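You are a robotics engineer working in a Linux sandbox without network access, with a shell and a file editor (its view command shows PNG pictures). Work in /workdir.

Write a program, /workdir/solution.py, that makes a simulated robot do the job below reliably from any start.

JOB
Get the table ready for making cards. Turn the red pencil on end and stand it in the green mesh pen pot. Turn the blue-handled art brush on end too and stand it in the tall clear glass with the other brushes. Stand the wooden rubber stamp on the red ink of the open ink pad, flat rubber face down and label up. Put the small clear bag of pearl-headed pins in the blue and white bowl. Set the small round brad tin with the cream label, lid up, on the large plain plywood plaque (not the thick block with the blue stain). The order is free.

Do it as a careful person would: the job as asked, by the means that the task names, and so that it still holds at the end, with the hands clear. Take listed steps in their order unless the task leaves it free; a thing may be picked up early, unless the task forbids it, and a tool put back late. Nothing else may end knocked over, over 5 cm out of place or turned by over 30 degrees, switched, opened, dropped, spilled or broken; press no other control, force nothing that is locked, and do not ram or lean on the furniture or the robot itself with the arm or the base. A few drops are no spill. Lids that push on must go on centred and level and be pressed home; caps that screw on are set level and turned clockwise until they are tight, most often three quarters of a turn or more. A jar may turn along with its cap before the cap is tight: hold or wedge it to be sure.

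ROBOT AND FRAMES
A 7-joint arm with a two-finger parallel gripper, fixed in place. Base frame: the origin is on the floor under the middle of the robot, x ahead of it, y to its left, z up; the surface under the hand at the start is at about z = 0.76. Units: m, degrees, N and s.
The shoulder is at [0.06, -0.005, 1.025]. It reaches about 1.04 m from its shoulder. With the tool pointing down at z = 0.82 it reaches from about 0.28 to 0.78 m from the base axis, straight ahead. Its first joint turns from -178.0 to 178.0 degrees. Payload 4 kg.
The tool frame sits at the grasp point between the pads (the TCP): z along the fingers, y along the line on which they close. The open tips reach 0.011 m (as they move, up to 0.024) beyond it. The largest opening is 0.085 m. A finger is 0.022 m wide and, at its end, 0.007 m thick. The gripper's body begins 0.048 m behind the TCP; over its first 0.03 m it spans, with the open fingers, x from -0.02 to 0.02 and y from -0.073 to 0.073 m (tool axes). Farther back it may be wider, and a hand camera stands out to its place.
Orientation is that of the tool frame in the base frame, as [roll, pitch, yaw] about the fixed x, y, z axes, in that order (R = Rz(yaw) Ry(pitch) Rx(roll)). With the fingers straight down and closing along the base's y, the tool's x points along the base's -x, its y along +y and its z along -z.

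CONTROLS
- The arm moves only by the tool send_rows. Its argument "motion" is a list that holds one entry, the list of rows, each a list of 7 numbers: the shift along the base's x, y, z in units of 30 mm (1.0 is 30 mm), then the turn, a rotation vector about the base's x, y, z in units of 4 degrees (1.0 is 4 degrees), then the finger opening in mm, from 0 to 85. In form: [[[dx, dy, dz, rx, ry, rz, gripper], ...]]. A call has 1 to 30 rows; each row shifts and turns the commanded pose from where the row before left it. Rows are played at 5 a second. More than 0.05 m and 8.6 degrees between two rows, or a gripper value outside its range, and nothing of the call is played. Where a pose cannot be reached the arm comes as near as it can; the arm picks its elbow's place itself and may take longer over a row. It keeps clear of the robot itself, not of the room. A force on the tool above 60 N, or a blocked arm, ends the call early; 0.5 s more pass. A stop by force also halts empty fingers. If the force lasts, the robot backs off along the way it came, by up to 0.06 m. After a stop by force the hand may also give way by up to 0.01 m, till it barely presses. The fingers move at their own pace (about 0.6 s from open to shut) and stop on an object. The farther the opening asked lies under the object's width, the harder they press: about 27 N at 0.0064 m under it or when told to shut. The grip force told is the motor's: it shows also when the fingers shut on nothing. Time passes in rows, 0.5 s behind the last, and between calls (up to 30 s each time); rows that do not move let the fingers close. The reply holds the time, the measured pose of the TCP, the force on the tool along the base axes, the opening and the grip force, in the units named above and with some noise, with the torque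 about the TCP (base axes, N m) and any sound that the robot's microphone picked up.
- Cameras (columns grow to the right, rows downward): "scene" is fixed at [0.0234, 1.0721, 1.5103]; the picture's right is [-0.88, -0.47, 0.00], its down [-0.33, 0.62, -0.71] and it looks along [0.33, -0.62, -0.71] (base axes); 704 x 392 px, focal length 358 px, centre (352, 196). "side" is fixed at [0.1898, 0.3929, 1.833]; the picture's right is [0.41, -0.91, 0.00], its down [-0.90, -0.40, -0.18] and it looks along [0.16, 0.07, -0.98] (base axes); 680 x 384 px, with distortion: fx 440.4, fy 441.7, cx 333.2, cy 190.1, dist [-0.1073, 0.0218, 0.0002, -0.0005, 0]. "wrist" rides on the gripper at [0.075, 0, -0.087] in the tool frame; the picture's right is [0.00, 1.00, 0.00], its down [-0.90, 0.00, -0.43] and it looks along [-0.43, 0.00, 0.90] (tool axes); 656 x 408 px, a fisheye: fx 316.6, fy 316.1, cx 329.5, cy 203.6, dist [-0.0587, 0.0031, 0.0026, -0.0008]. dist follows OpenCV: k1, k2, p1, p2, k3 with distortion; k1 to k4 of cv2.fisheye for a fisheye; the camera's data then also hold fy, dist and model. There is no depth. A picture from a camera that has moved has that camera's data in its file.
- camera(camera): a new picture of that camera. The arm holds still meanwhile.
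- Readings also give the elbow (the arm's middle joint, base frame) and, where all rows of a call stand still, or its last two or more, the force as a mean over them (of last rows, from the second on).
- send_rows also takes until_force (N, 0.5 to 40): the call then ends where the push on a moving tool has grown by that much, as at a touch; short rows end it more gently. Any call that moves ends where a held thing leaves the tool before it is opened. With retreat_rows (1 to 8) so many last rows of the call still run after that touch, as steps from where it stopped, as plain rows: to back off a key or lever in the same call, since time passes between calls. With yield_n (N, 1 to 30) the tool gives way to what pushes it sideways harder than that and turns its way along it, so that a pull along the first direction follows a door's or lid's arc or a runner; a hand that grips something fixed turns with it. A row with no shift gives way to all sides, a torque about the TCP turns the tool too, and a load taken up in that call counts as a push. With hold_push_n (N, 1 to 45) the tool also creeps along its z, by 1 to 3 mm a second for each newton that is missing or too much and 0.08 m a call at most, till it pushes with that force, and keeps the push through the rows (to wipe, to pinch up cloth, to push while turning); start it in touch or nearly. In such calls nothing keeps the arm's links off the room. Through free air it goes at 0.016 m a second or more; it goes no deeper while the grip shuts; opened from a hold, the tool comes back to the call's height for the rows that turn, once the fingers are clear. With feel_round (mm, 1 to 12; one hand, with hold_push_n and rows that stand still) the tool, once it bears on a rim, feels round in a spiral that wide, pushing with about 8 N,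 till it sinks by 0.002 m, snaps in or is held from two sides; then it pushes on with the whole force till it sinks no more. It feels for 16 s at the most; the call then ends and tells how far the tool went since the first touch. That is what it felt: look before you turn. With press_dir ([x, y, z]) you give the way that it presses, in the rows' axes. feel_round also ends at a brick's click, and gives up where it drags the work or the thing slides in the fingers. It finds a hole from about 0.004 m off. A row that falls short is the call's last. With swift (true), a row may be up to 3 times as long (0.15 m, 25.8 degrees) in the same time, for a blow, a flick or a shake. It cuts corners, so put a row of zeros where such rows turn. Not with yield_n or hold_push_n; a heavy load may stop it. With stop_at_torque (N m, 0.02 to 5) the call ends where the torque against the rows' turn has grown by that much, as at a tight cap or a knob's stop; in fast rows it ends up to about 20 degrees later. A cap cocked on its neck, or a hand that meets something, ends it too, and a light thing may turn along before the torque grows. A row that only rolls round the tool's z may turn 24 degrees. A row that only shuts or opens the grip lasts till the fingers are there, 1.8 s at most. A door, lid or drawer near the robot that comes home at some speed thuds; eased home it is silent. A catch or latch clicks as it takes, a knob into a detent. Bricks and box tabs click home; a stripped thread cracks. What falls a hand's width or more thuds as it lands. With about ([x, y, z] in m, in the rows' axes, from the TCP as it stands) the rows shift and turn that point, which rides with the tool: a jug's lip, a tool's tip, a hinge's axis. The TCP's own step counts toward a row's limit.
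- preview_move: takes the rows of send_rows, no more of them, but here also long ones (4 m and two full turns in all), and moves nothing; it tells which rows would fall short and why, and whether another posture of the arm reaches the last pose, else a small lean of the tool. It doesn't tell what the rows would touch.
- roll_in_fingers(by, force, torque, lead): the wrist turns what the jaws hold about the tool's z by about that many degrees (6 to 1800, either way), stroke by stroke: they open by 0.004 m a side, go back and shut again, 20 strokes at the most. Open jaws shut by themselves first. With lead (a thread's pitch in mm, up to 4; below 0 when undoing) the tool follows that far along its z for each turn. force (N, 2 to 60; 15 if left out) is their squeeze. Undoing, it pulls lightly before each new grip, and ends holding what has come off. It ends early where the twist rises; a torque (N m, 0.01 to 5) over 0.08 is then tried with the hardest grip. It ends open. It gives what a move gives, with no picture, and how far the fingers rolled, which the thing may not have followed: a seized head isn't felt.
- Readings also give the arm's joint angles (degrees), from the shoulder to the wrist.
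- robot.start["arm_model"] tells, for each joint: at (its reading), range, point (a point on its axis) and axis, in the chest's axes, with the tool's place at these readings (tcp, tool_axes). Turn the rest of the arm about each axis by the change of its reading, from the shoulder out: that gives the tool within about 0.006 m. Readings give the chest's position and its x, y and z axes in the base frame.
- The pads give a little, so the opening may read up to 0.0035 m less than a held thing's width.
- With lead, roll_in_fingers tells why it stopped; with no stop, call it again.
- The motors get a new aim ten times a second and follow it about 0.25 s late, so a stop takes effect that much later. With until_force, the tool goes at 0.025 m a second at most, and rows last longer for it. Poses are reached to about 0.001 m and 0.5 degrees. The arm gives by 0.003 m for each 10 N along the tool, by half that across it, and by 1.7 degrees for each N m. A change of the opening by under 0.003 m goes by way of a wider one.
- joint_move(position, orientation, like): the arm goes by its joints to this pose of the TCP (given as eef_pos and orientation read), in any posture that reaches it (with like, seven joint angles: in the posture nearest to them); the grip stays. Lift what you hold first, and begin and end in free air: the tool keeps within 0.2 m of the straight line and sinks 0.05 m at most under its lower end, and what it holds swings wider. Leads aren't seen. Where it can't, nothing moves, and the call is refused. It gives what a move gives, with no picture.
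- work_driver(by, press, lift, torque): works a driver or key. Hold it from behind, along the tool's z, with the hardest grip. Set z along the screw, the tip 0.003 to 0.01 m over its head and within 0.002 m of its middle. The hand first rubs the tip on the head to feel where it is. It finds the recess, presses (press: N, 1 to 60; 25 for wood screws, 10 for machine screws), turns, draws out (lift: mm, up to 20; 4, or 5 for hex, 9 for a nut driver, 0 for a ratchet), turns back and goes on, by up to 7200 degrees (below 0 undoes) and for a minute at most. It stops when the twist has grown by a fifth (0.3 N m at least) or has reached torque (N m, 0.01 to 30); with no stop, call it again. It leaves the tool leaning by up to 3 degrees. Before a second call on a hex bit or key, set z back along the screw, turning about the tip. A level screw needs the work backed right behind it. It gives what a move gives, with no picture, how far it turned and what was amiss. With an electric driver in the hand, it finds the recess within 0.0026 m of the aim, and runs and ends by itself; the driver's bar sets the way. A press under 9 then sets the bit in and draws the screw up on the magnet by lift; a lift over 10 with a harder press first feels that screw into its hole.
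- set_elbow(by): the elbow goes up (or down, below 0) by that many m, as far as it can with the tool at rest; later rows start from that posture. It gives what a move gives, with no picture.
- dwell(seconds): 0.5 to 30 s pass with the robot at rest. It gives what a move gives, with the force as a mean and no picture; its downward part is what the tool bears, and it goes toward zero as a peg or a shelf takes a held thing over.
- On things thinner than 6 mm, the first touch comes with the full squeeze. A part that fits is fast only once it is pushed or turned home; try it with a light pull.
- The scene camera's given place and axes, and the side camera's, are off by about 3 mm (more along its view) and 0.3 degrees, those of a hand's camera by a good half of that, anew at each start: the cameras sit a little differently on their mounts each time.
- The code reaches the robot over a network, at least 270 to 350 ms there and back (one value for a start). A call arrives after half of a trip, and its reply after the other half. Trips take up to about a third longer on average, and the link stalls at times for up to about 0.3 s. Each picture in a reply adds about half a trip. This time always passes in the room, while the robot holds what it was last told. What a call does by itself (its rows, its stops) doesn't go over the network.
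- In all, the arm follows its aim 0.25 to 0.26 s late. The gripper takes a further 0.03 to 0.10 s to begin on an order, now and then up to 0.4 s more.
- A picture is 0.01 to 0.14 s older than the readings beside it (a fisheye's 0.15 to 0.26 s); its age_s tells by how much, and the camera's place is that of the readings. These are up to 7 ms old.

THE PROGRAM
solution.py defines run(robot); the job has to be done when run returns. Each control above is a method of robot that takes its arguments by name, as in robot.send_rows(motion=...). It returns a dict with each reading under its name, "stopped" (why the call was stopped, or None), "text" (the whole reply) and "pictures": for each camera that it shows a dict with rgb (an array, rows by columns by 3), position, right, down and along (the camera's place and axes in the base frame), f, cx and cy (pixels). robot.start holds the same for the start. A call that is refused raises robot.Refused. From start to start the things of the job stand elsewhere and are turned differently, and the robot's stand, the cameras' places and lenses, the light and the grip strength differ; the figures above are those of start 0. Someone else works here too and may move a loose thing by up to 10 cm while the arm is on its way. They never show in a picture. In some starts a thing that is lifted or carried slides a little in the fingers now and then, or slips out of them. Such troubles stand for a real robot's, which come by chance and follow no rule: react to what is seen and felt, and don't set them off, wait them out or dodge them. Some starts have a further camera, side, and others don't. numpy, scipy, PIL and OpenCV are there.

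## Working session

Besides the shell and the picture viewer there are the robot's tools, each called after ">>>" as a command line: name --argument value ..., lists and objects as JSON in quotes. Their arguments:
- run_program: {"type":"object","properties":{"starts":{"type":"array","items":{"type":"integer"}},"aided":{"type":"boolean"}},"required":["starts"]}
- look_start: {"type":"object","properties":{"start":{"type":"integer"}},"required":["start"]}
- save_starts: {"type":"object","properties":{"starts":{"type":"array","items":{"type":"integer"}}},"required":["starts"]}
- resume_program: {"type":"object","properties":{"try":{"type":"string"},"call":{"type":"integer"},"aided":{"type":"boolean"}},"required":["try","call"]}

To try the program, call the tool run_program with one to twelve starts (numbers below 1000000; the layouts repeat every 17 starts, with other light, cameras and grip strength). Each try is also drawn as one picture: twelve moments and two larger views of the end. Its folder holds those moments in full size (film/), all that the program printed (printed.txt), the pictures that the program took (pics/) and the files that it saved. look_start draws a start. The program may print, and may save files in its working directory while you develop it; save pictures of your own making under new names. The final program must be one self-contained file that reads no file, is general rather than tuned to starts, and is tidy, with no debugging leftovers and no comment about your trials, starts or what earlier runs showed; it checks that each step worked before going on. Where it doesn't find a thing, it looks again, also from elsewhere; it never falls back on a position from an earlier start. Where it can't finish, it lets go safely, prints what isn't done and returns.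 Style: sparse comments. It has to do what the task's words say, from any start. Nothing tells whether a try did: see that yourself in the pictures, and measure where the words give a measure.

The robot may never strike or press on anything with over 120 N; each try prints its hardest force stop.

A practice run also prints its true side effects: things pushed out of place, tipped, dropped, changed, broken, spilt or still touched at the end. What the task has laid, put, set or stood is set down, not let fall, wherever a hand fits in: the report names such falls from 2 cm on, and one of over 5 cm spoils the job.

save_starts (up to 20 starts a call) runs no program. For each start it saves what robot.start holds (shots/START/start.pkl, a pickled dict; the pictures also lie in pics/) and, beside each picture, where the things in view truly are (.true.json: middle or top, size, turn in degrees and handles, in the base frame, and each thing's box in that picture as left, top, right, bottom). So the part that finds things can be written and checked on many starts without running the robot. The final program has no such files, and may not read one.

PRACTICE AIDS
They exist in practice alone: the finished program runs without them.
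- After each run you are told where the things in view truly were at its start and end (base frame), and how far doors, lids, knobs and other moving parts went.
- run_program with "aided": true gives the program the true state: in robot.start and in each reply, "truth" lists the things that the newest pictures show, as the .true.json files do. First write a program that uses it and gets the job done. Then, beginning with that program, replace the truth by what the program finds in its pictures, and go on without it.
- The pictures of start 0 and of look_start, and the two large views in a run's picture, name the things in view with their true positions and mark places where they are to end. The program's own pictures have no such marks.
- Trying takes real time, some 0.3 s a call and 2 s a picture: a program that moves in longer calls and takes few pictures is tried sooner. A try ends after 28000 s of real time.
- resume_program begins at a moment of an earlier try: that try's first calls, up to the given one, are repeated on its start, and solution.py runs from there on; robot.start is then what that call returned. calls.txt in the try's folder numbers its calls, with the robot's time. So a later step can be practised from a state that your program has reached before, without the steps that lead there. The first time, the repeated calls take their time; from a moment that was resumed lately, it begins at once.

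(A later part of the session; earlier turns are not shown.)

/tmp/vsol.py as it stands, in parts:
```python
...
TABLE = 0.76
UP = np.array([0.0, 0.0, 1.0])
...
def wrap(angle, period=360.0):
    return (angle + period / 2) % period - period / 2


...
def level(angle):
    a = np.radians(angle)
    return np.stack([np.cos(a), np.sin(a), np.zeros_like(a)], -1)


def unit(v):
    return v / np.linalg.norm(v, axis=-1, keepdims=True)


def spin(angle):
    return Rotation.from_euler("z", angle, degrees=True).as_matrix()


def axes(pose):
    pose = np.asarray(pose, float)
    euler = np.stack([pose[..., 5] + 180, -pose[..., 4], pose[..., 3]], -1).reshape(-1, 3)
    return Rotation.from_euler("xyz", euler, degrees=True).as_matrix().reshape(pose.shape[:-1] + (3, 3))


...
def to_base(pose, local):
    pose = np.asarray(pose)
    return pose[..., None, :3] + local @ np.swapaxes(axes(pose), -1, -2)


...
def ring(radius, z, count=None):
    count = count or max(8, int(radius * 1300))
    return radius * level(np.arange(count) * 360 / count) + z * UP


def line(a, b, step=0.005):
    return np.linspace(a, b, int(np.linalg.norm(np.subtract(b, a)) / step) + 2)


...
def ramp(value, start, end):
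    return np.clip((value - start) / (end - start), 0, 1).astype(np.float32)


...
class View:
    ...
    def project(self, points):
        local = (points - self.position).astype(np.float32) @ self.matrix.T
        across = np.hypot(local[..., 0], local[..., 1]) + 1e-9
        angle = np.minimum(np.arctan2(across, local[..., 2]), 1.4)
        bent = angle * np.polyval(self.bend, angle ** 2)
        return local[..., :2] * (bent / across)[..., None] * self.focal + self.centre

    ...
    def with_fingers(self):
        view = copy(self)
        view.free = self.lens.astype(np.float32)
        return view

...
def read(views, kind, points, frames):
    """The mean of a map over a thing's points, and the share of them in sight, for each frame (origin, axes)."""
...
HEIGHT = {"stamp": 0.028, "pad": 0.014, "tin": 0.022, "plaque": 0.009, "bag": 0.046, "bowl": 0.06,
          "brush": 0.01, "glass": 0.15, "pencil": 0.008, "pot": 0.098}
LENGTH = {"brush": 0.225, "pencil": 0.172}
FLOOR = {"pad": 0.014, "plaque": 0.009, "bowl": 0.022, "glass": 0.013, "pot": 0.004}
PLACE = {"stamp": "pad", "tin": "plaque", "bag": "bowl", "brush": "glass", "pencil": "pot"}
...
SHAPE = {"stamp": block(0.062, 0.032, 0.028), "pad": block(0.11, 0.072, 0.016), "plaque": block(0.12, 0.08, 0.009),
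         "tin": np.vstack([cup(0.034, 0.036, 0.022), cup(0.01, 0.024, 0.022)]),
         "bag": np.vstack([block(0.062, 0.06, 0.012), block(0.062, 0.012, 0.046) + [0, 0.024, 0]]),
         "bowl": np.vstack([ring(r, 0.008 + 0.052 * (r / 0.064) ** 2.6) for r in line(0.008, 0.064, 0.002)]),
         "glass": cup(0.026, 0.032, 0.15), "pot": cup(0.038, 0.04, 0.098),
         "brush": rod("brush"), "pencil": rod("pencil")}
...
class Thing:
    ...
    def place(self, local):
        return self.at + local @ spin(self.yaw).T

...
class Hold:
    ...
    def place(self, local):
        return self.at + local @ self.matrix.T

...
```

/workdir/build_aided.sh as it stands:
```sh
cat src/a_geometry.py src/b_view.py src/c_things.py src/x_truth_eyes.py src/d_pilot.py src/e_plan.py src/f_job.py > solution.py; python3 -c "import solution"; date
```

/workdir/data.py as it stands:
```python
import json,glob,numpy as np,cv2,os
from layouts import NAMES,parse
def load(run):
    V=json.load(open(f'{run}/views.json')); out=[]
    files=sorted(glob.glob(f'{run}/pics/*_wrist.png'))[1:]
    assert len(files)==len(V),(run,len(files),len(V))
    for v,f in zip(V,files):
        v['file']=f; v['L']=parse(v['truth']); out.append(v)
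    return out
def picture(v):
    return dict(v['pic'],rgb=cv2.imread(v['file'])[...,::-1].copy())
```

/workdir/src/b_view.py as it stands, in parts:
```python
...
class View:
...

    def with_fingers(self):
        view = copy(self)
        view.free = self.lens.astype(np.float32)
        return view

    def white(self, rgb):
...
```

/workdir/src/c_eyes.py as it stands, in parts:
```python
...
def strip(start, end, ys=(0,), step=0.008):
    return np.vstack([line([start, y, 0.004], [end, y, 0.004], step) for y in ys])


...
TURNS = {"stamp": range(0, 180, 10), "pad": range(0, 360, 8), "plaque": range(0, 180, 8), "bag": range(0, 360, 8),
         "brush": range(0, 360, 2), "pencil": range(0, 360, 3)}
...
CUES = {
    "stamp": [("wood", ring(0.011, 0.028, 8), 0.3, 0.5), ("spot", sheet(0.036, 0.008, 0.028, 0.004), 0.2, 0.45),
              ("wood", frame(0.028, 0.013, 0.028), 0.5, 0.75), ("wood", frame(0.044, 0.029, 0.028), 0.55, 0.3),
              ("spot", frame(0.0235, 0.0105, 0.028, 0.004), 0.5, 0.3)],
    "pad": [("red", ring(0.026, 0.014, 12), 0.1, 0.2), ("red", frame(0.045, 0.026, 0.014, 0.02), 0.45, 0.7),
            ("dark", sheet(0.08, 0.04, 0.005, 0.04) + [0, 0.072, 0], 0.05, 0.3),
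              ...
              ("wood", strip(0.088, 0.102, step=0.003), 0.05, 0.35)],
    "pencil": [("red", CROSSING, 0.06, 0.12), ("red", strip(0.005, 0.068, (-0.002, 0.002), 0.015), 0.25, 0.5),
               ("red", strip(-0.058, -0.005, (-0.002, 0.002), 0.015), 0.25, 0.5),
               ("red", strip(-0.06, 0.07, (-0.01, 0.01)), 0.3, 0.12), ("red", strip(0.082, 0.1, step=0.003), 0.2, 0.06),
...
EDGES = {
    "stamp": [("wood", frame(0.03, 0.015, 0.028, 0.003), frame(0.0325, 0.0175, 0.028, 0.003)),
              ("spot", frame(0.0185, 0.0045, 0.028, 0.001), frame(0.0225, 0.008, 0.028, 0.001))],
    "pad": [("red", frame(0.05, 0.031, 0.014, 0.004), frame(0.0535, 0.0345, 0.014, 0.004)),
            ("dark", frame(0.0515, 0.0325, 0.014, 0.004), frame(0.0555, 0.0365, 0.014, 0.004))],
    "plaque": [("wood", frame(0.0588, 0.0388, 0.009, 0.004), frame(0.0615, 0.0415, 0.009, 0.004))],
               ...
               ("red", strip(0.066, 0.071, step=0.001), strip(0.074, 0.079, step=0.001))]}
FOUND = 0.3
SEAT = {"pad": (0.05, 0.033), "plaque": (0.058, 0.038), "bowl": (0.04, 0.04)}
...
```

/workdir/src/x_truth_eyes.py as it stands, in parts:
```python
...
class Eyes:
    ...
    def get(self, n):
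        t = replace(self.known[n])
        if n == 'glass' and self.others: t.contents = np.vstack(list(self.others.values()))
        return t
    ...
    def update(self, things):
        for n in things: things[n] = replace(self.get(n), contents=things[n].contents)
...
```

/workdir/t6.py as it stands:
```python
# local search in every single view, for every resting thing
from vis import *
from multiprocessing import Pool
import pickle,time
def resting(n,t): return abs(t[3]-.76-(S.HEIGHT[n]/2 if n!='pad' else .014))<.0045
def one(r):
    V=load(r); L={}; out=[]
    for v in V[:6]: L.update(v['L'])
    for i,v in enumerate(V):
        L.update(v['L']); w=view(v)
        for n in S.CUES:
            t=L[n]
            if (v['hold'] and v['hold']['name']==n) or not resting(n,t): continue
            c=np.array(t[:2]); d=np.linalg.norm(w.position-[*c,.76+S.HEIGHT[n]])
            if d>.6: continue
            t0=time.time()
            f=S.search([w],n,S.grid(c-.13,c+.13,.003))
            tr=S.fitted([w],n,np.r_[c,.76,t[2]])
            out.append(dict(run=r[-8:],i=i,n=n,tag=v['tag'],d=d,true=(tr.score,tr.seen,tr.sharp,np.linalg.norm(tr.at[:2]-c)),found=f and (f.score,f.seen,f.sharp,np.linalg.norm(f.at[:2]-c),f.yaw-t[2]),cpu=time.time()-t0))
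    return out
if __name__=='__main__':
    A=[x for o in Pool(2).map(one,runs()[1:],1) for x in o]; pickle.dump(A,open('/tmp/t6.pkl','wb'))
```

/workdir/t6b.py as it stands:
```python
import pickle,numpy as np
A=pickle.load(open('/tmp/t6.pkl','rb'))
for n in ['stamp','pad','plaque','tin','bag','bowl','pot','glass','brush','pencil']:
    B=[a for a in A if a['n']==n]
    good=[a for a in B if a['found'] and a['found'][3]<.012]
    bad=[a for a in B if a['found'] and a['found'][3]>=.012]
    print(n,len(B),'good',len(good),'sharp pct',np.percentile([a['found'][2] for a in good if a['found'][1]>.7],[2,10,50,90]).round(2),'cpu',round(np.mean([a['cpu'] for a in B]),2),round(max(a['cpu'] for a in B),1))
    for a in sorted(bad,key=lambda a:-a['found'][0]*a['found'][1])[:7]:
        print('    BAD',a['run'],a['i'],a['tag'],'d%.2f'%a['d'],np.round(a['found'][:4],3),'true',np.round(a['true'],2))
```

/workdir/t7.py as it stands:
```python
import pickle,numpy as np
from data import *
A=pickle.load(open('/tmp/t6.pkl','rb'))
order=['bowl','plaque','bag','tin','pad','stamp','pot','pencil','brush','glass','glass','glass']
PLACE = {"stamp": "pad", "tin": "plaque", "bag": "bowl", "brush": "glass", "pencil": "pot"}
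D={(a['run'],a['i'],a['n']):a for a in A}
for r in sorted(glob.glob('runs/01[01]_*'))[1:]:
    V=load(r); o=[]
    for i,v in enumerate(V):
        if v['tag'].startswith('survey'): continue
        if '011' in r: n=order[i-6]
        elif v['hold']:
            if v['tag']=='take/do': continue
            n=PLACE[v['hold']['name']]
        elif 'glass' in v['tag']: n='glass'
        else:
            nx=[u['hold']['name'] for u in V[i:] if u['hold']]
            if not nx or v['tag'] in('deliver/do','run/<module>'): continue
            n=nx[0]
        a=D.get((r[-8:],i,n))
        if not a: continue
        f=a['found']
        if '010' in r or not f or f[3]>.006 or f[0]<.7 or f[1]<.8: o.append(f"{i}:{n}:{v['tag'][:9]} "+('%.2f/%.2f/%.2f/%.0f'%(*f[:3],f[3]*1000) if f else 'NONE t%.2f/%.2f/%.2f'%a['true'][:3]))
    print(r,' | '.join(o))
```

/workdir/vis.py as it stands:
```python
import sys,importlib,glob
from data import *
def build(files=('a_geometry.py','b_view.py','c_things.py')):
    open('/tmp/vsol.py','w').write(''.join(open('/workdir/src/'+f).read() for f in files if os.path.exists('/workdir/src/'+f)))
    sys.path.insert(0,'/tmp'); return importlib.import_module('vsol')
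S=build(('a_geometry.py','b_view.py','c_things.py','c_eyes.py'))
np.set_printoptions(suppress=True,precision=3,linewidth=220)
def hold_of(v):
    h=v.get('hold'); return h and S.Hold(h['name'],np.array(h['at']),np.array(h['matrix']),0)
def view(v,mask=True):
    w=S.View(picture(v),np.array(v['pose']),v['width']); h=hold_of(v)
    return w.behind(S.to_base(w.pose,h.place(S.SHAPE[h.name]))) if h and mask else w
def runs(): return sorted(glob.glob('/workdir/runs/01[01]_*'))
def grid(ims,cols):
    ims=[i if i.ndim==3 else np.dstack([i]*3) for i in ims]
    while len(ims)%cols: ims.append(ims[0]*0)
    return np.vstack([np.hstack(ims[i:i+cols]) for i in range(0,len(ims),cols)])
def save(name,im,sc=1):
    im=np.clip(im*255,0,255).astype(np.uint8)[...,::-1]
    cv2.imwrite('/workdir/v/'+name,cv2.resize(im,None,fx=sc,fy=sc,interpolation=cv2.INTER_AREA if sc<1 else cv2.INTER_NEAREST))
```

View /workdir/v/a.png

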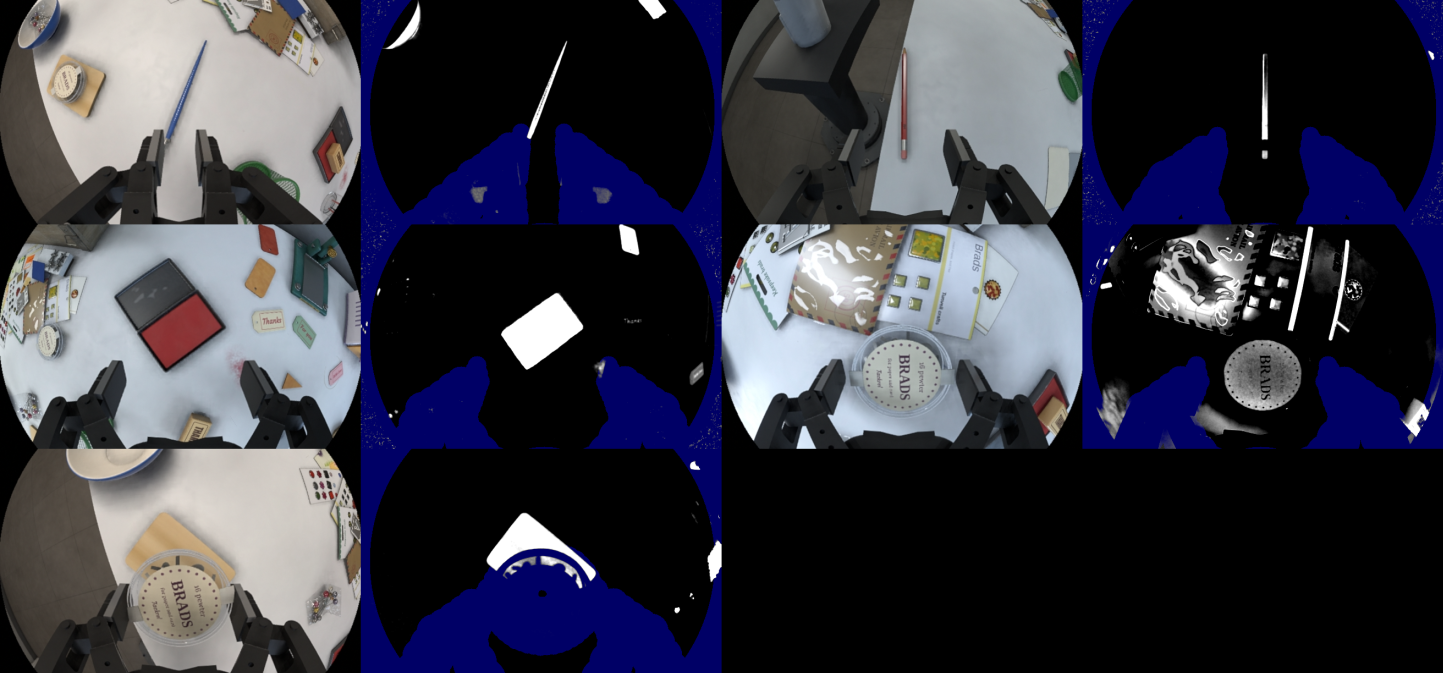

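```bash
cd /workdir && export OMP_NUM_THREADS=1 OPENBLAS_NUM_THREADS=1 && python3 - <<'EOF'
p='src/c_eyes.py'; s=open(p).read()
s=s.replace('''("red", strip(0.005, 0.068, (-0.002, 0.002), 0.015), 0.25, 0.5),
               ("red", strip(-0.058, -0.005, (-0.002, 0.002), 0.015), 0.25, 0.5),''','''("red", strip(-0.058, 0.068, (-0.002, 0.002), 0.02), 0.3, 0.5),
               ("red", strip(0.005, 0.068, (-0.003, 0, 0.003), 0.015), 0.08, 0.25),
               ("red", strip(-0.058, -0.005, (-0.003, 0, 0.003), 0.015), 0.08, 0.25),''')
a=s.index('FOUND = 0.3')
s=s[:a]+'''SHARP = {"stamp": 0.7, "pad": 0.6, "plaque": 0.3, "tin": 0.35, "bag": 1.7, "bowl": 0.22, "pot": 0.55, "glass": 0.3,
         "brush": 1.2, "pencil": 1.6}
FOUND = 0.3


def frames_of(spots):
    """The frames of things that lie level at the spots [x, y, z, yaw]."""
    return spots[:, :3], spin(spots[:, 3])


def grid(low, high, step):
    x, y = np.meshgrid(np.arange(low[0], high[0], step), np.arange(low[1], high[1], step))
    return np.column_stack([x.ravel(), y.ravel(), np.full(x.size, TABLE), np.zeros(x.size)])


def cue_value(views, cue, frames, unseen=0.5):
    kind, points, poor, good = cue
    mean, share = read(views, kind, points, frames)
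    trust = ramp(share, 0.05, 0.3)
    return trust * (0.02 + 0.98 * ramp(mean, poor, good)) + (1 - trust) * unseen


def sharpness(views, edges, frames):
    total = 0.0
    for kind, on, off in edges:
        (inside, share), (outside, other) = read(views, kind, on, frames), read(views, kind, off, frames)
        total = total + (inside - outside) * ramp(np.minimum(share, other), 0.05, 0.15)
    return total


def fitted(views, name, spot):
    """The thing at the spot nearby where its edges lie best on the pictures, approached in ever finer steps."""
    turn = np.degrees(1 / np.linalg.norm(SHAPE[name][:, :2], axis=1).max())
    moves = np.array(list(product((0, -1, 1), (0, -1, 1), (0,), (0, -turn, turn) if name in TURNS else (0,))))
    for step in (0.003, 0.0015, 0.0007, 0.0003):
        for _ in range(3):
            spots = spot + step * moves
            sharp = sharpness(views, EDGES[name], frames_of(spots))
            spot = spots[np.argmax(sharp)]
            if np.argmax(sharp) == 0:
                break
    frames = frames_of(spot[None])
    score = np.prod([cue_value(views, cue, frames) for cue in CUES[name][1:]]) * ramp(sharp.max() / SHARP[name], 0.5, 1)
    seen = read(views, *EDGES[name][0][:2], frames)[1][0]
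    return Thing(name, spot[:3], spot[3], score, seen, sharp.max())


def search(views, name, spots, hint=None):
    """The best match for a thing that lies about one of the spots, or None."""
    first, *others = CUES[name]
    turns = np.array(TURNS.get(name, [0]))
    spots = np.repeat(spots[cue_value(views, first, frames_of(spots), unseen=0.0) > 0.1], len(turns), axis=0)
    spots[:, 3], values = np.resize(turns, len(spots)), np.ones(len(spots))
    for cue in others:
        if len(spots):
            values = values * cue_value(views, cue, frames_of(spots))
            spots, values = spots[values > 0.025], values[values > 0.025]
    matches = [] if hint is None else [fitted(views, name, hint.spot())]
    if len(spots):
        values = np.sqrt(values) * sharpness(views, EDGES[name], frames_of(spots))
    while len(spots) and len(matches) < 5:
        start = spots[np.argmax(values)]
        matches.append(fitted(views, name, start))
        apart = (np.linalg.norm(spots[:, :2] - start[:2], axis=1) > 0.012) | (np.abs(wrap(spots[:, 3] - start[3])) > 30)
        spots, values = spots[apart], values[apart]
    matches = [match for match in matches if match.score > FOUND]
    return max(matches, key=lambda match: np.sqrt(match.score * match.seen) * match.sharp, default=None)
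'''
open(p,'w').write(s)
EOF
time python3 t6.py; python3 t6b.py; python3 t7.py | sed 's/| [0-9]*:[a-z]*:[a-z_/]* 1.00\/[0-9.]*\/[0-9.]*\/[0-4] //g'
```

```text
stamp 223 good 142 sharp pct [0.65 0.79 1.16 1.65] cpu 0.09 0.2
    BAD start114 1 survey/run d0.49 [0.415 0.281 0.782 0.02 ] true [0.47 0.33 0.77 0.01]
    BAD start115 1 survey/run d0.50 [0.366 0.297 0.659 0.025] true [0.24 0.28 0.6  0.  ]
pad 316 good 227 sharp pct [0.65 0.85 1.16 1.45] cpu 0.32 0.8
    BAD _start56 22 take/do d0.32 [0.751 0.667 1.175 0.015] true [0.9  0.56 1.14 0.  ]
    BAD start108 14 refresh/inspect d0.44 [0.824 0.357 0.995 0.025] true [0.5  0.49 1.07 0.  ]
    BAD start110 9 refresh/inspect d0.34 [0.9   0.321 0.879 0.012] true [0.9  0.29 0.98 0.  ]
    BAD _start56 14 take/do d0.26 [0.812 0.262 0.838 0.019] true [0.63 0.23 0.89 0.  ]
    BAD start108 13 refresh/inspect d0.55 [0.382 0.476 0.993 0.149] true [0. 0. 0. 0.]
    BAD _start56 19 refresh/inspect d0.37 [0.58  0.31  1.017 0.047] true [0.24 0.71 0.52 0.  ]
    BAD start109 12 refresh/inspect d0.39 [0.315 0.262 0.518 0.042] true [0.62 0.21 0.85 0.  ]
plaque 280 good 154 sharp pct [0.32 0.42 0.59 0.77] cpu 0.16 0.8
    BAD start102 12 refresh/inspect d0.48 [1.    0.8   0.556 0.013] true [0.69 0.75 0.38 0.01]
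    BAD start112 17 study_glass/run d0.57 [1.    0.39  0.652 0.028] true [1.   0.39 0.65 0.  ]
    BAD start108 5 survey/run d0.58 [1.    0.37  0.57  0.027] true [1.   0.36 0.57 0.  ]
    BAD start117 10 refresh/inspect d0.42 [0.514 0.37  0.527 0.172] true [0. 0. 0. 0.]
    BAD _start20 38 refresh/inspect d0.46 [0.637 0.24  0.726 0.023] true [0.6  0.21 0.7  0.  ]
    BAD _start20 26 take/do d0.27 [0.328 0.3   0.583 0.033] true [0.01 0.29 0.4  0.  ]
    BAD start109 6 refresh/inspect d0.32 [0.37  0.17  0.847 0.034] true [0.31 0.16 0.89 0.01]
tin 208 good 151 sharp pct [0.4  0.58 0.73 0.98] cpu 0.04 0.1
bag 235 good 132 sharp pct [1.81 1.95 2.38 2.66] cpu 0.11 0.3
    BAD start102 7 refresh/inspect d0.32 [0.428 0.489 1.578 0.015] true [0.12 0.62 2.55 0.  ]
bowl 202 good 100 sharp pct [0.16 0.29 0.4  0.66] cpu 0.03 0.1
pot 379 good 216 sharp pct [0.62 0.68 0.89 1.25] cpu 0.04 0.1
    BAD _start38 18 deliver/do d0.38 [1.    0.359 0.592 0.021] true [0.   0.14 0.06 0.  ]
    BAD start112 13 refresh/inspect d0.37 [1.    0.328 0.579 0.02 ] true [0.   0.05 0.   0.  ]
    BAD _start38 32 take/shift d0.19 [0.92  0.328 0.674 0.016] true [0.   0.19 0.28 0.01]
    BAD _start38 45 take/do d0.15 [0.892 0.297 0.739 0.017] true [0.02 0.2  0.32 0.01]
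    BAD start110 7 refresh/inspect d0.37 [0.5   0.391 0.658 0.122] true [0. 0. 0. 0.]
    BAD _start20 30 study_glass/do d0.39 [0.454 0.391 0.538 0.033] true [0.01 0.3  0.32 0.01]
    BAD _start38 21 take/do d0.13 [0.666 0.203 0.651 0.03 ] true [0. 0. 0. 0.]
glass 357 good 139 sharp pct [0.25 0.36 0.61 0.77] cpu 0.03 0.1
    BAD _start20 53 refresh/inspect d0.27 [0.806 0.365 0.345 0.123] true [0.   0.2  0.07 0.  ]
    BAD _start38 37 take/do d0.24 [0.826 0.323 0.348 0.049] true [0. 0. 0. 0.]
    BAD start109 11 refresh/inspect d0.25 [0.909 0.281 0.31  0.082] true [0. 0. 0. 0.]
    BAD _start20 47 refresh/inspect d0.27 [0.69  0.344 0.328 0.121] true [0.   0.19 0.08 0.01]
    BAD _start56 51 deliver/do d0.33 [0.577 0.406 0.284 0.13 ] true [0.12 0.46 0.18 0.01]
    BAD _start20 54 run/<module> d0.27 [0.642 0.365 0.357 0.124] true [0.   0.21 0.05 0.01]
    BAD _start20 48 run/<module> d0.27 [0.664 0.344 0.315 0.121] true [0.   0.2  0.08 0.01]
brush 310 good 125 sharp pct [1.42 1.82 2.47 2.73] cpu 0.14 0.8
    BAD start114 12 refresh/inspect d0.27 [0.45  0.875 1.549 0.021] true [0.32 0.92 1.52 0.  ]
    BAD _start56 11 deliver/do d0.38 [0.304 1.    1.162 0.015] true [0.   1.   0.43 0.  ]
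    BAD start115 11 refresh/inspect d0.43 [0.345 0.875 1.248 0.06 ] true [0.05 0.82 0.73 0.  ]
    BAD _start20 62 stand/deliver d0.53 [0.318 0.758 0.898 0.015] true [0.02 0.61 1.81 0.01]
pencil 291 good 78 sharp pct [1.62 2.06 2.65 2.82] cpu 0.09 0.3
runs/010_start20 5:stamp:refresh/i 1.00/0.83/1.71/2 | 13:pad:refresh/d 0.90/0.33/1.65/2 | 14:pad:set_down/ 0.90/0.49/1.43/4 | 27:bowl:refresh/d 0.98/0.40/0.93/1 | 32:glass:study_gla 0.67/0.72/0.84/1 | 36:glass:take/shif NONE t0.00/0.00/0.00 | 37:glass:set_down/ NONE t0.00/0.00/0.00 | 38:brush:refresh/i 0.73/0.57/2.84/4 | 42:glass:run/<modu NONE t0.00/0.00/0.00 | 46:glass:study_gla 0.63/0.73/0.84/2 | 52:glass:study_gla 0.63/0.75/0.82/1 | 60:pot:refresh/d 1.00/0.92/0.99/5 | 61:pot:stand/del 0.50/0.58/1.44/5 | 62:pot:stand/del 1.00/0.94/0.95/5 | 63:pot:stand/del 1.00/0.92/0.96/4
runs/010_start38 5:stamp:refresh/i 1.00/1.00/1.49/2 | 7:stamp:take/do 0.48/1.00/1.09/3 | 10:pad:set_down/ 0.90/0.49/1.70/1 | 14:tin:take/do 0.51/1.00/0.34/2 | 32:glass:take/shif NONE t0.00/0.00/0.00 | 33:glass:set_down/ NONE t0.00/0.00/0.00 | 35:brush:refresh/t 1.00/1.00/2.65/5 | 36:brush:take/do 1.00/1.00/2.35/5 | 41:glass:stand/del 0.95/0.83/0.32/2 | 48:pot:stand/del 0.50/0.61/1.36/3 | 50:pot:stand/del 1.00/0.92/0.71/4
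runs/010_start56 5:stamp:refresh/i 1.00/1.00/1.76/2 | 10:pad:set_down/ 0.90/0.39/1.52/2 | 23:bowl:refresh/d 0.81/0.38/0.67/2 | 26:glass:study_gla 0.86/0.70/0.75/3 | 32:glass:take/shif NONE t0.00/0.00/0.00 | 33:glass:set_down/ NONE t0.00/0.00/0.00 | 34:brush:refresh/i NONE t0.27/1.00/1.09 | 45:pencil:take/do 0.73/1.00/2.37/1 | 47:pot:refresh/d 1.00/0.91/1.23/5 | 48:pot:stand/del 0.50/0.59/1.79/4 | 50:pot:stand/del 1.00/0.91/1.05/1
runs/011_start102 15:glass:study_gla 0.52/0.76/0.60/2 | 17:glass:study_gla 1.00/0.76/0.64/2
runs/011_start108 15:glass:study_gla 0.93/0.72/0.71/2 | 17:glass:study_gla 1.00/0.72/0.70/1
runs/011_start109 15:glass:study_gla 1.00/0.75/0.64/2 | 17:glass:study_gla 1.00/0.76/0.55/4
runs/011_start110 15:glass:study_gla 1.00/0.75/0.75/2 | 17:glass:study_gla 0.80/0.77/0.78/4
runs/011_start111 15:glass:study_gla 0.93/0.75/0.70/1 | 17:glass:study_gla 1.00/0.74/0.77/1
runs/011_start112 15:glass:study_gla 0.91/0.74/0.76/2 | 17:glass:study_gla 1.00/0.74/0.77/3
runs/011_start113 15:glass:study_gla 1.00/0.75/0.75/2 | 17:glass:study_gla 0.74/0.75/0.78/3
runs/011_start114 15:glass:study_gla 0.53/0.75/0.75/1 | 17:glass:study_gla 1.00/0.75/0.77/1
runs/011_start115 15:glass:study_gla 1.00/0.75/0.70/1 | 17:glass:study_gla 0.66/0.74/0.71/1
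runs/011_start116 15:glass:study_gla 1.00/0.76/0.72/1 | 17:glass:study_gla 0.85/0.75/0.76/2
runs/011_start117 15:glass:study_gla 1.00/0.77/0.84/1 | 17:glass:study_gla 0.69/0.77/0.87/1
runs/011_start118 15:glass:study_gla 0.51/0.75/0.59/1 | 17:glass:study_gla 1.00/0.74/0.59/3
real	2m44.333s
user	5m15.346s
sys	0m2.032s
```

```bash
cd /workdir && export OMP_NUM_THREADS=1 OPENBLAS_NUM_THREADS=1 && cat >> src/c_eyes.py <<'EOF'


def brushes_in(views, glass):
    """Points along the brushes that stand in the glass, from its foot, found by their heads of bristles."""
    spots = grid(glass.at - 0.06, glass.at + 0.06, 0.0015)
    head = line([0, 0, 0.214], [0, 0, 0.226], 0.003)
    reads = [read([view], "wood", head, frames_of(spots)) for view in views]
    values = np.min([np.where(share > 0.5, mean, 0.6) for mean, share in reads], axis=0)
    values = values * (np.sum([share > 0.5 for _, share in reads], axis=0) > 1)
    places, brushes = spots[:, :3] - glass.at, []
    while values.max() > 0.35:
        top = places[np.argmax(values)]
        group = (np.linalg.norm(places - top, axis=1) < 0.007) & (values > 0)
        top = np.average(places[group], axis=0, weights=values[group])
        crossing = top * min(0.85, 0.027 / np.linalg.norm(top)) + 0.15 * UP
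        slope = (top + 0.22 * UP - crossing) / 0.07
        brushes.append(line(crossing - 0.137 * slope, crossing + 0.09 * slope))
        values[group] = 0
    return np.vstack(brushes) if brushes else None


def standing_rod(views, name, holder):
    """How clearly a rod of the right colour stands in the holder, and points along it from the holder's foot."""
    inner, mouth = (0.02, 0.028) if holder.name == "glass" else (0.034, 0.036)
    feet, crossings = ([p for p in grid((-r, -r), (r + 0.001, r + 0.001), step)[:, :3] - TABLE * UP if np.linalg.norm(p) <= r]
                       for r, step in ((inner, 0.006), (mouth, 0.003)))
    feet, crossings = np.swapaxes(list(product(feet, crossings)), 0, 1)
    feet = feet + FLOOR[holder.name] * UP
    along = unit(crossings + HEIGHT[holder.name] * UP - feet)
    across = unit(np.cross(along, [1, 0, 0]))
    frames = holder.at + feet, np.stack([along, across, np.cross(along, across)], -1)
    kind, start, end = ("blue", 0.09, 0.16) if name == "brush" else ("red", 0.06, 0.145)
    core = line([start, 0, 0], [end, 0, 0], 0.008)
    flanks = np.vstack([core[::2] + offset for offset in np.roll(ring(0.01, 0, 6), 1, axis=1)])
    values = np.mean([sharpness([view], [(kind, core, flanks)], frames) for view in views], axis=0)
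    best = np.argmax(values)
    return values[best], line(feet[best], feet[best] + LENGTH[name] * along[best])


def regripped(view, hold):
    """The hold on a rod as the picture shows it, after a slide along itself or a swing between the pads."""
    name, along = hold.name, hold.matrix[:, 0]
    pivot = hold.place(SHAPE[name])[np.argmin(np.linalg.norm(hold.place(SHAPE[name]) - 0.015 * UP, axis=1))]
    slides, swings = np.array(list(product(np.arange(-0.04, 0.0401, 0.001), np.arange(-30, 30.1, 0.5)))).T
    turns = Rotation.from_euler("y", swings, degrees=True).as_matrix()
    places = pivot + np.einsum("nij,nj->ni", turns, hold.at - pivot + slides[:, None] * along)
    frames = to_base(view.pose, places), axes(view.pose) @ turns @ hold.matrix
    values = sharpness([view.with_fingers()], ROD_ENDS[name], frames) - 2 * np.abs(slides) - 0.002 * np.abs(swings)
    best = np.argmax(values)
    print(name, 'slide', slides[best].round(4), swings[best], values[best].round(2), values[len(values) // 2].round(2))
    return replace(hold, at=places[best], matrix=turns[best] @ hold.matrix)


def ends(kind, start, end, ys=(-0.0015, 0, 0.0015)):
    return [(kind, strip(*on, ys, 0.002), strip(*off, ys, 0.002)) for on, off in (
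        ((start, start + 0.012), (start - 0.012, start)), ((end - 0.012, end), (end, end + 0.012)),
        ((start, end), (start - 0.03, start)))]


ROD_ENDS = {"brush": ends("blue", -0.112, 0.053), "pencil": ends("red", -0.062, 0.072)}
EOF
cat > t9.py <<'EOF'
from vis import *
for r in runs():
    V=load(r); idx=[i for i,v in enumerate(V) if 'study' in v['tag']][:3]
    W=[view(V[i]) for i in idx]; g=V[idx[1]]['L']['glass']; G=S.fitted(W,'glass',np.r_[g[:2],.76,0])
    b=S.brushes_in(W,G); tops=b[b[:,2]>.2]; 
    T=[]
    for t in V[idx[1]]['truth']:
        if t['name']=='art brush' and t['tilt']>40:
            lean=np.radians(90-t['tilt']); d=np.sin(lean)*S.level(t['yaw'])+np.cos(lean)*S.UP; T.append(np.array(t['centre'])+.095*d-G.at)
    T=np.array(T); F=b[np.abs(b[:,2]-.22)<.0025]
    print(r[-8:],len(b)//46,'true->found',(S.cKDTree(b).query(T)[0]*1000).round(),'found->true',(S.cKDTree(T).query(F)[0]*1000).round())
for r in runs()[:4]:
    V=load(r); L={}
    for i,v in enumerate(V):
        L.update(v['L']); h=hold_of(v)
        if h and h.name in S.LENGTH:
            print(r[-8:],i,v['tag'],end=' '); S.regripped(view(v,False),h)
for r in runs():
    V=load(r); L={}; o=[]
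    for i,v in enumerate(V):
        L.update(v['L'])
        for n in S.LENGTH:
            hn=S.PLACE[n]
            if hn not in v['L'] or v['hold'] or n not in L: continue
            w=view(v); H=S.fitted([w],hn,np.r_[L[hn][:2],.76,0])
            if H.score<.3 or H.seen<.6 or np.linalg.norm(w.position-H.at)>.55: continue
            inside=np.hypot(L[n][0]-L[hn][0],L[n][1]-L[hn][1])<.04 or (n=='brush' and sum(t['name']=='art brush' and t['tilt']>40 for t in v['truth'])>3)
            o.append((n,inside,round(float(S.standing_rod([w],n,H)[0]),2),i))
    print(r[-8:],[x for x in o if x[1]],'| not in, max',{n:max([x[2:] for x in o if not x[1] and x[0]==n],default=0) for n in S.LENGTH})
EOF
time python3 t9.py
```

```text
0_start1 4 true->found [ 4.  3. 27.] found->true [27.  3.  4.  6.]
_start20 3 true->found [25.  3.  2.] found->true [ 3.  2. 25.]
_start38 3 true->found [ 4.  5. 28.] found->true [ 4.  5. 29.]
_start56 2 true->found [14.  3. 24.] found->true [24.  3.]
start102 1 true->found [37. 52. 26.] found->true [27.]
start108 2 true->found [15.  5. 26.] found->true [26.  5.]
start109 3 true->found [ 3. 29.  4.] found->true [ 3. 30.  4.]
start110 2 true->found [ 8. 40.  2.] found->true [2. 8.]
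start111 3 true->found [ 2.  5. 27.] found->true [ 2.  5. 27.]
start112 3 true->found [ 3.  4. 24.] found->true [ 4. 25.  3.]
start113 2 true->found [39.  5.  0.] found->true [5. 0.]
start114 2 true->found [17.  2. 26.] found->true [27.  2.]
start115 3 true->found [26.  4.  2.] found->true [ 4.  2. 27.]
start116 2 true->found [38.  5.  1.] found->true [5. 1.]
start117 2 true->found [ 3. 36.  2.] found->true [2. 3.]
start118 2 true->found [19.  7. 26.] found->true [27.  7.]
0_start1 36 take/shift brush slide 0.003 11.0 1.63 1.51
0_start1 37 set_down/shift brush slide 0.001 2.5 2.1 1.72
0_start1 41 take/do brush slide -0.003 -0.5 1.91 1.79
0_start1 42 refresh/deliver brush slide -0.005 -2.5 1.61 1.33
0_start1 43 stand/deliver brush slide -0.004 -1.0 1.72 1.51
0_start1 44 stand/deliver brush slide -0.005 -1.5 1.69 1.44
0_start1 45 stand/deliver brush slide -0.005 -4.5 1.65 1.24
0_start1 50 take/do pencil slide 0.0 2.5 2.0 1.58
0_start1 51 refresh/deliver pencil slide 0.001 3.5 1.65 1.26
0_start1 52 stand/deliver pencil slide 0.0 3.0 2.31 1.69
0_start1 53 stand/deliver pencil slide -0.001 2.5 2.05 1.53
0_start1 54 stand/deliver pencil slide 0.0 3.5 2.35 1.73
_start20 36 take/shift brush slide 0.001 8.5 1.48 1.36
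_start20 37 set_down/shift brush slide 0.0 1.0 1.68 1.64
_start20 41 take/do brush slide -0.003 -1.0 2.04 1.88
_start20 42 run/<module> brush slide -0.004 -2.5 1.65 1.42
_start20 59 take/do pencil slide 0.0 2.5 2.19 1.74
_start20 60 refresh/deliver pencil slide 0.0 3.0 2.39 1.89
_start20 61 stand/deliver pencil slide 0.0 3.0 2.4 1.92
_start20 62 stand/deliver pencil slide 0.001 3.0 2.42 1.87
_start20 63 stand/deliver pencil slide 0.0 2.0 2.3 2.04
_start38 32 take/shift brush slide 0.0 8.0 1.59 1.37
_start38 33 set_down/shift brush slide 0.0 8.0 1.6 1.36
_start38 37 take/do brush slide -0.008 -20.5 1.04 0.69
_start38 38 refresh/deliver brush slide -0.008 -17.5 1.12 0.82
_start38 39 stand/deliver brush slide -0.007 -16.5 1.19 0.86
_start38 40 stand/deliver brush slide -0.007 -15.0 1.14 0.76
_start38 41 stand/deliver brush slide -0.005 -6.0 1.06 0.81
_start38 46 take/do pencil slide 0.0 1.5 1.66 1.57
_start38 47 refresh/deliver pencil slide 0.001 1.0 1.04 0.93
_start38 48 stand/deliver pencil slide -0.025 16.0 1.17 0.96
_start38 49 stand/deliver pencil slide -0.025 16.0 1.07 0.97
_start38 50 stand/deliver pencil slide 0.001 -1.0 1.0 0.94
_start56 32 take/shift brush slide -0.003 3.5 1.68 0.75
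_start56 33 set_down/shift brush slide -0.004 3.0 1.95 0.62
_start56 37 take/do brush slide -0.002 0.0 1.75 1.7
_start56 38 refresh/deliver brush slide -0.002 -1.0 1.89 1.8
_start56 39 stand/deliver brush slide -0.002 -1.0 1.87 1.81
_start56 40 stand/deliver brush slide -0.003 -1.5 1.78 1.63
_start56 41 stand/deliver brush slide -0.002 0.0 1.44 1.33
_start56 46 take/do pencil slide 0.002 3.5 2.45 1.9
_start56 47 refresh/deliver pencil slide 0.001 3.5 2.45 1.84
_start56 48 stand/deliver pencil slide 0.001 3.0 2.46 1.92
_start56 49 stand/deliver pencil slide 0.002 3.5 2.45 1.75
_start56 50 stand/deliver pencil slide 0.003 4.5 2.63 2.11
0_start1 [('brush', True, 0.82, 46), ('pencil', np.True_, 0.95, 55), ('pencil', np.True_, 0.8, 56), ('brush', True, 0.16, 57), ('pencil', np.True_, 0.94, 57)] | not in, max {'brush': (0.0, 32), 'pencil': (0.14, 6)}
_start20 [('pencil', np.True_, 1.0, 64), ('pencil', np.True_, 0.87, 68)] | not in, max {'brush': (0.22, 64), 'pencil': (0.17, 39)}
_start38 [('brush', True, 0.79, 42), ('brush', True, 0.82, 51), ('pencil', np.True_, 0.83, 51), ('brush', True, 0.32, 53), ('pencil', np.True_, 0.84, 53)] | not in, max {'brush': (0.02, 5), 'pencil': (0.14, 42)}
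_start56 [('brush', True, 0.54, 42), ('pencil', np.True_, 0.98, 51), ('pencil', np.True_, 1.0, 52), ('pencil', np.True_, 0.99, 53), ('brush', True, 0.52, 55)] | not in, max {'brush': (0.0, 28), 'pencil': (0.2, 35)}
start102 [] | not in, max {'brush': (0.11, 11), 'pencil': (0.08, 13)}
start108 [] | not in, max {'brush': (0.0, 17), 'pencil': (0.11, 10)}
start109 [] | not in, max {'brush': (0.0, 17), 'pencil': (0.08, 13)}
start110 [] | not in, max {'brush': (0.0, 17), 'pencil': (0.03, 11)}
start111 [] | not in, max {'brush': (0.0, 17), 'pencil': (0.0, 16)}
start112 [] | not in, max {'brush': (0.13, 11), 'pencil': (0.22, 8)}
start113 [] | not in, max {'brush': (0.07, 11), 'pencil': (0.29, 17)}
start114 [] | not in, max {'brush': (0.09, 11), 'pencil': (0.11, 11)}
start115 [] | not in, max {'brush': (0.02, 11), 'pencil': (0.14, 7)}
start116 [] | not in, max {'brush': (0.0, 17), 'pencil': (0.13, 7)}
start117 [] | not in, max {'brush': (0.01, 11), 'pencil': (0.15, 13)}
start118 [] | not in, max {'brush': (0.0, 17), 'pencil': (0.07, 11)}
real	1m25.129s
user	1m23.899s
sys	0m1.730s
```

```bash
cd /workdir && export OMP_NUM_THREADS=1 OPENBLAS_NUM_THREADS=1 && cat > t10.py <<'EOF'
from vis import *
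ims=[]
for r,i in [('010_start1',42),('010_start38',37),('010_start38',38),('010_start56',38),('010_start1',51),('010_start38',48),('010_start56',49)]:
    v=load('runs/'+r)[i]; w=view(v,False); h=hold_of(v); k='blue' if h.name=='brush' else 'red'
    im=cv2.resize(picture(v)['rgb'][30:370,300:360].astype(np.float32)/255,None,fx=2,fy=2,interpolation=cv2.INTER_CUBIC)
    m=cv2.resize(np.dstack([w.maps[k][30:370,300:360]]*3),None,fx=2,fy=2)
    st=[-.112,.053,.084,.113] if k=='blue' else [-.087,-.062,.072,.088]
    for p in w.project(S.to_base(w.pose,h.place(np.array([[s,0,.004] for s in st])))):
        y=int(2*(p[1]-30)); cv2.line(m,(0,y),(30,y),(0,1,0)); cv2.line(im,(0,y),(20,y),(0,1,0))
    ims+=[im[:,10:110],m[:,10:110]]
save('a.png',np.hstack(ims))
EOF
python3 t10.py
```

```text
(no output)
```

View /workdir/v/a.png

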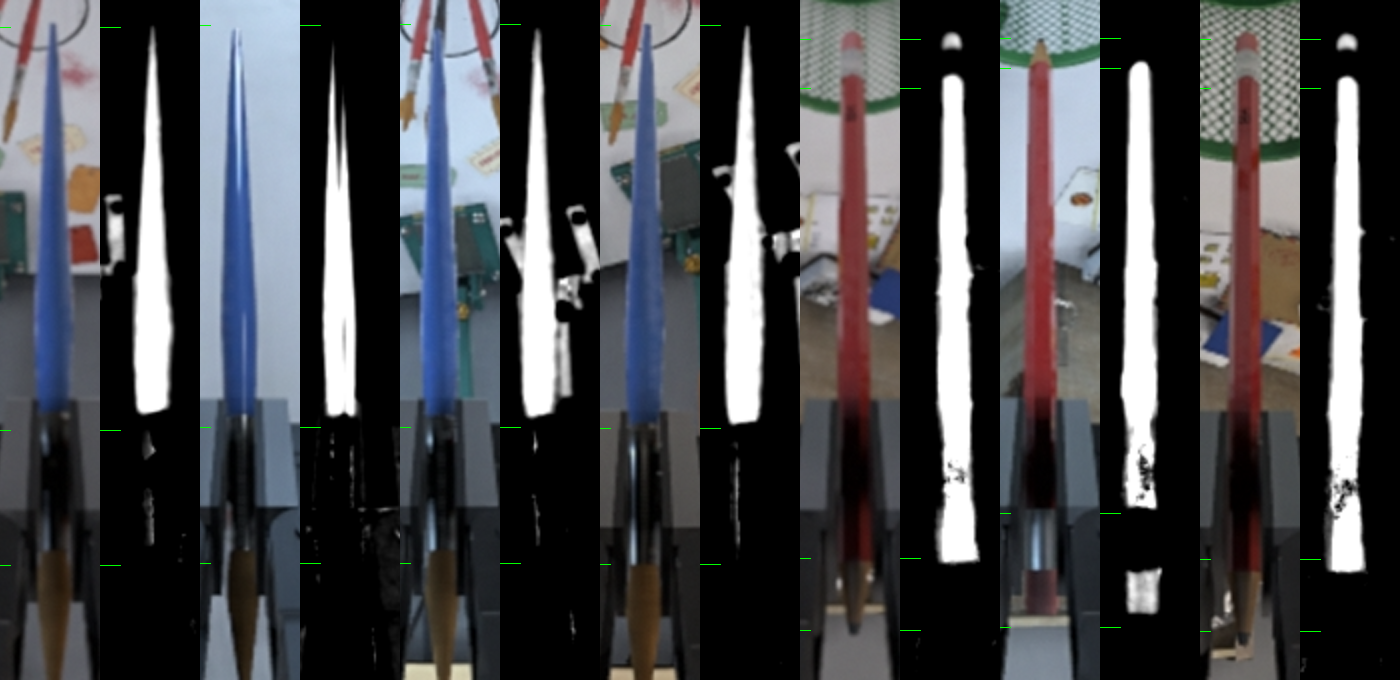

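```bash
cd /workdir && export OMP_NUM_THREADS=1 OPENBLAS_NUM_THREADS=1 && python3 - <<'EOF'
p='src/b_view.py'; s=open(p).read()
s=s.replace('''    def with_fingers(self):
        view = copy(self)
        view.free = self.lens.astype(np.float32)
        return view
''','''    def between_fingers(self, kind):
        """The same view for a held rod: the hand is not left out, and the rod's colour is spread sideways."""
        view = copy(self)
        view.free, view.maps = self.lens.astype(np.float32), {kind: cv2.dilate(self.maps[kind], np.ones((1, 11)))}
        return view
''')
open(p,'w').write(s)
p='src/c_eyes.py'; s=open(p).read()
a=s.index('def regripped')
s=s[:a]+'''def regripped(view, hold):
    """The hold on a rod as the picture shows it, after a slide along itself or a swing between the pads."""
    kind, start, end = PAINT[hold.name]
    paint = np.array([[start, 0, 0.005 if hold.name == "brush" else 0.008], [end, 0, 0.008]])
    steps = np.outer(np.arange(0.001, 0.012, 0.001), [1, 0, 0])
    edges = [(kind, paint[0] + steps, paint[0] - steps), (kind, paint[1] - steps, paint[1] + steps),
             (kind, line(*paint), np.vstack([paint[0] - 3 * steps, paint[1] + steps]))]
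    body, along = hold.place(SHAPE[hold.name]), hold.matrix[:, 0]
    pivot = body[np.argmin(np.linalg.norm(body - 0.015 * UP, axis=1))]
    slides, swings = np.array(list(product(np.linspace(-0.04, 0.04, 81), np.linspace(-30, 30, 121)))).T
    turns = Rotation.from_euler("y", swings, degrees=True).as_matrix()
    places = pivot + np.einsum("nij,nj->ni", turns, hold.at - pivot + slides[:, None] * along)
    frames = to_base(view.pose, places), axes(view.pose) @ turns @ hold.matrix
    values = sharpness([view.between_fingers(kind)], edges, frames) - 8 * np.abs(slides) - 0.01 * np.abs(swings)
    best = np.argmax(values)
    print(hold.name, 'slide', slides[best].round(4), swings[best], values[best].round(2), values[len(values) // 2].round(2))
    return replace(hold, at=places[best], matrix=turns[best] @ hold.matrix)
'''
s=s.replace('FOUND = 0.3\n','PAINT = {"brush": ("blue", -0.112, 0.053), "pencil": ("red", -0.062, 0.072)}\nFOUND = 0.3\n')
s=s.replace('''kind, start, end = ("blue", 0.09, 0.16) if name == "brush" else ("red", 0.06, 0.145)
    core = line([start, 0, 0], [end, 0, 0], 0.008)''','''start, end = (0.09, 0.16) if name == "brush" else (0.06, 0.145)
    core = line([start, 0, 0], [end, 0, 0], 0.008)''').replace("[(kind, core, flanks)]","[(PAINT[name][0], core, flanks)]")
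open(p,'w').write(s)
EOF
cat > t11.py <<'EOF'
from vis import *
for r in runs()[:4]:
    V=load(r); L={}
    for i,v in enumerate(V):
        h=hold_of(v)
        if h and h.name in S.LENGTH and 'shift' not in v['tag']:
            print(r[-8:],i,v['tag'],end=' '); S.regripped(view(v,False),h)
# pot bias
E=[]
for r in runs():
    V=load(r)
    for i,v in enumerate(V):
        if 'pot' in v['L']:
            t=v['L']['pot']; w=view(v); d=w.position-[t[0],t[1],.858]
            if np.linalg.norm(d)<.35:
                f=S.fitted([w],'pot',np.r_[t[:2],.76,0])
                if f.score>.5 and f.seen>.8: u=S.unit(d[:2]); e=f.at[:2]-t[:2]; E.append((np.linalg.norm(d[:2])/d[2],e@u*1000,np.cross(u,e)*1000))
E=np.array(E); print(len(E),np.polyfit(E[:,0],E[:,1],1),E[:,1:].std(0),E[:,1:].mean(0))
EOF
python3 t11.py 2>&1 | grep -v Deprec
```

```text
  if f.score>.5 and f.seen>.8: u=S.unit(d[:2]); e=f.at[:2]-t[:2]; E.append((np.linalg.norm(d[:2])/d[2],e@u*1000,np.cross(u,e)*1000))
0_start1 41 take/do brush slide 0.0 -0.5 2.5 2.44
0_start1 42 refresh/deliver brush slide -0.003 -1.0 2.03 1.85
0_start1 43 stand/deliver brush slide -0.002 -1.0 2.22 2.06
0_start1 44 stand/deliver brush slide -0.002 -1.0 2.22 2.0
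0_start1 45 stand/deliver brush slide -0.002 -1.0 2.13 1.93
0_start1 50 take/do pencil slide 0.001 1.0 2.79 2.71
0_start1 51 refresh/deliver pencil slide 0.001 1.5 2.81 2.62
0_start1 52 stand/deliver pencil slide 0.0 1.5 2.86 2.66
0_start1 53 stand/deliver pencil slide 0.0 1.0 2.85 2.69
0_start1 54 stand/deliver pencil slide -0.001 1.0 2.9 2.66
_start20 41 take/do brush slide -0.001 -0.5 2.78 2.65
_start20 42 run/<module> brush slide -0.001 -1.0 2.28 2.12
_start20 59 take/do pencil slide 0.0 1.0 2.82 2.55
_start20 60 refresh/deliver pencil slide 0.0 1.5 2.82 2.38
_start20 61 stand/deliver pencil slide 0.0 1.5 2.81 2.43
_start20 62 stand/deliver pencil slide 0.001 1.0 2.8 2.33
_start20 63 stand/deliver pencil slide 0.001 0.0 2.84 2.74
_start38 37 take/do brush slide -0.003 -14.0 1.79 1.26
_start38 38 refresh/deliver brush slide -0.002 -2.0 2.26 1.94
_start38 39 stand/deliver brush slide -0.001 -3.5 2.08 1.79
_start38 40 stand/deliver brush slide -0.002 -2.0 2.29 1.96
_start38 41 stand/deliver brush slide -0.002 -1.5 2.47 2.1
_start38 46 take/do pencil slide 0.0 -0.5 2.81 2.79
_start38 47 refresh/deliver pencil slide 0.001 -0.5 2.81 2.74
_start38 48 stand/deliver pencil slide 0.001 -0.5 2.62 2.57
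_start38 49 stand/deliver pencil slide 0.001 -0.5 2.73 2.68
_start38 50 stand/deliver pencil slide 0.001 -2.5 2.83 2.38
_start56 37 take/do brush slide 0.001 0.0 2.87 2.84
_start56 38 refresh/deliver brush slide 0.0 -0.5 2.3 2.25
_start56 39 stand/deliver brush slide 0.0 -0.5 2.23 2.11
_start56 40 stand/deliver brush slide 0.0 -1.0 2.02 1.81
_start56 41 stand/deliver brush slide 0.0 0.0 1.8 1.8
_start56 46 take/do pencil slide 0.003 1.5 2.78 2.41
_start56 47 refresh/deliver pencil slide 0.002 2.0 2.81 2.49
_start56 48 stand/deliver pencil slide 0.002 1.5 2.81 2.56
_start56 49 stand/deliver pencil slide 0.002 1.5 2.8 2.45
_start56 50 stand/deliver pencil slide 0.002 1.5 2.93 2.66
65 [3.31 0.12] [2.506 1.568] [2.972 0.027]
```

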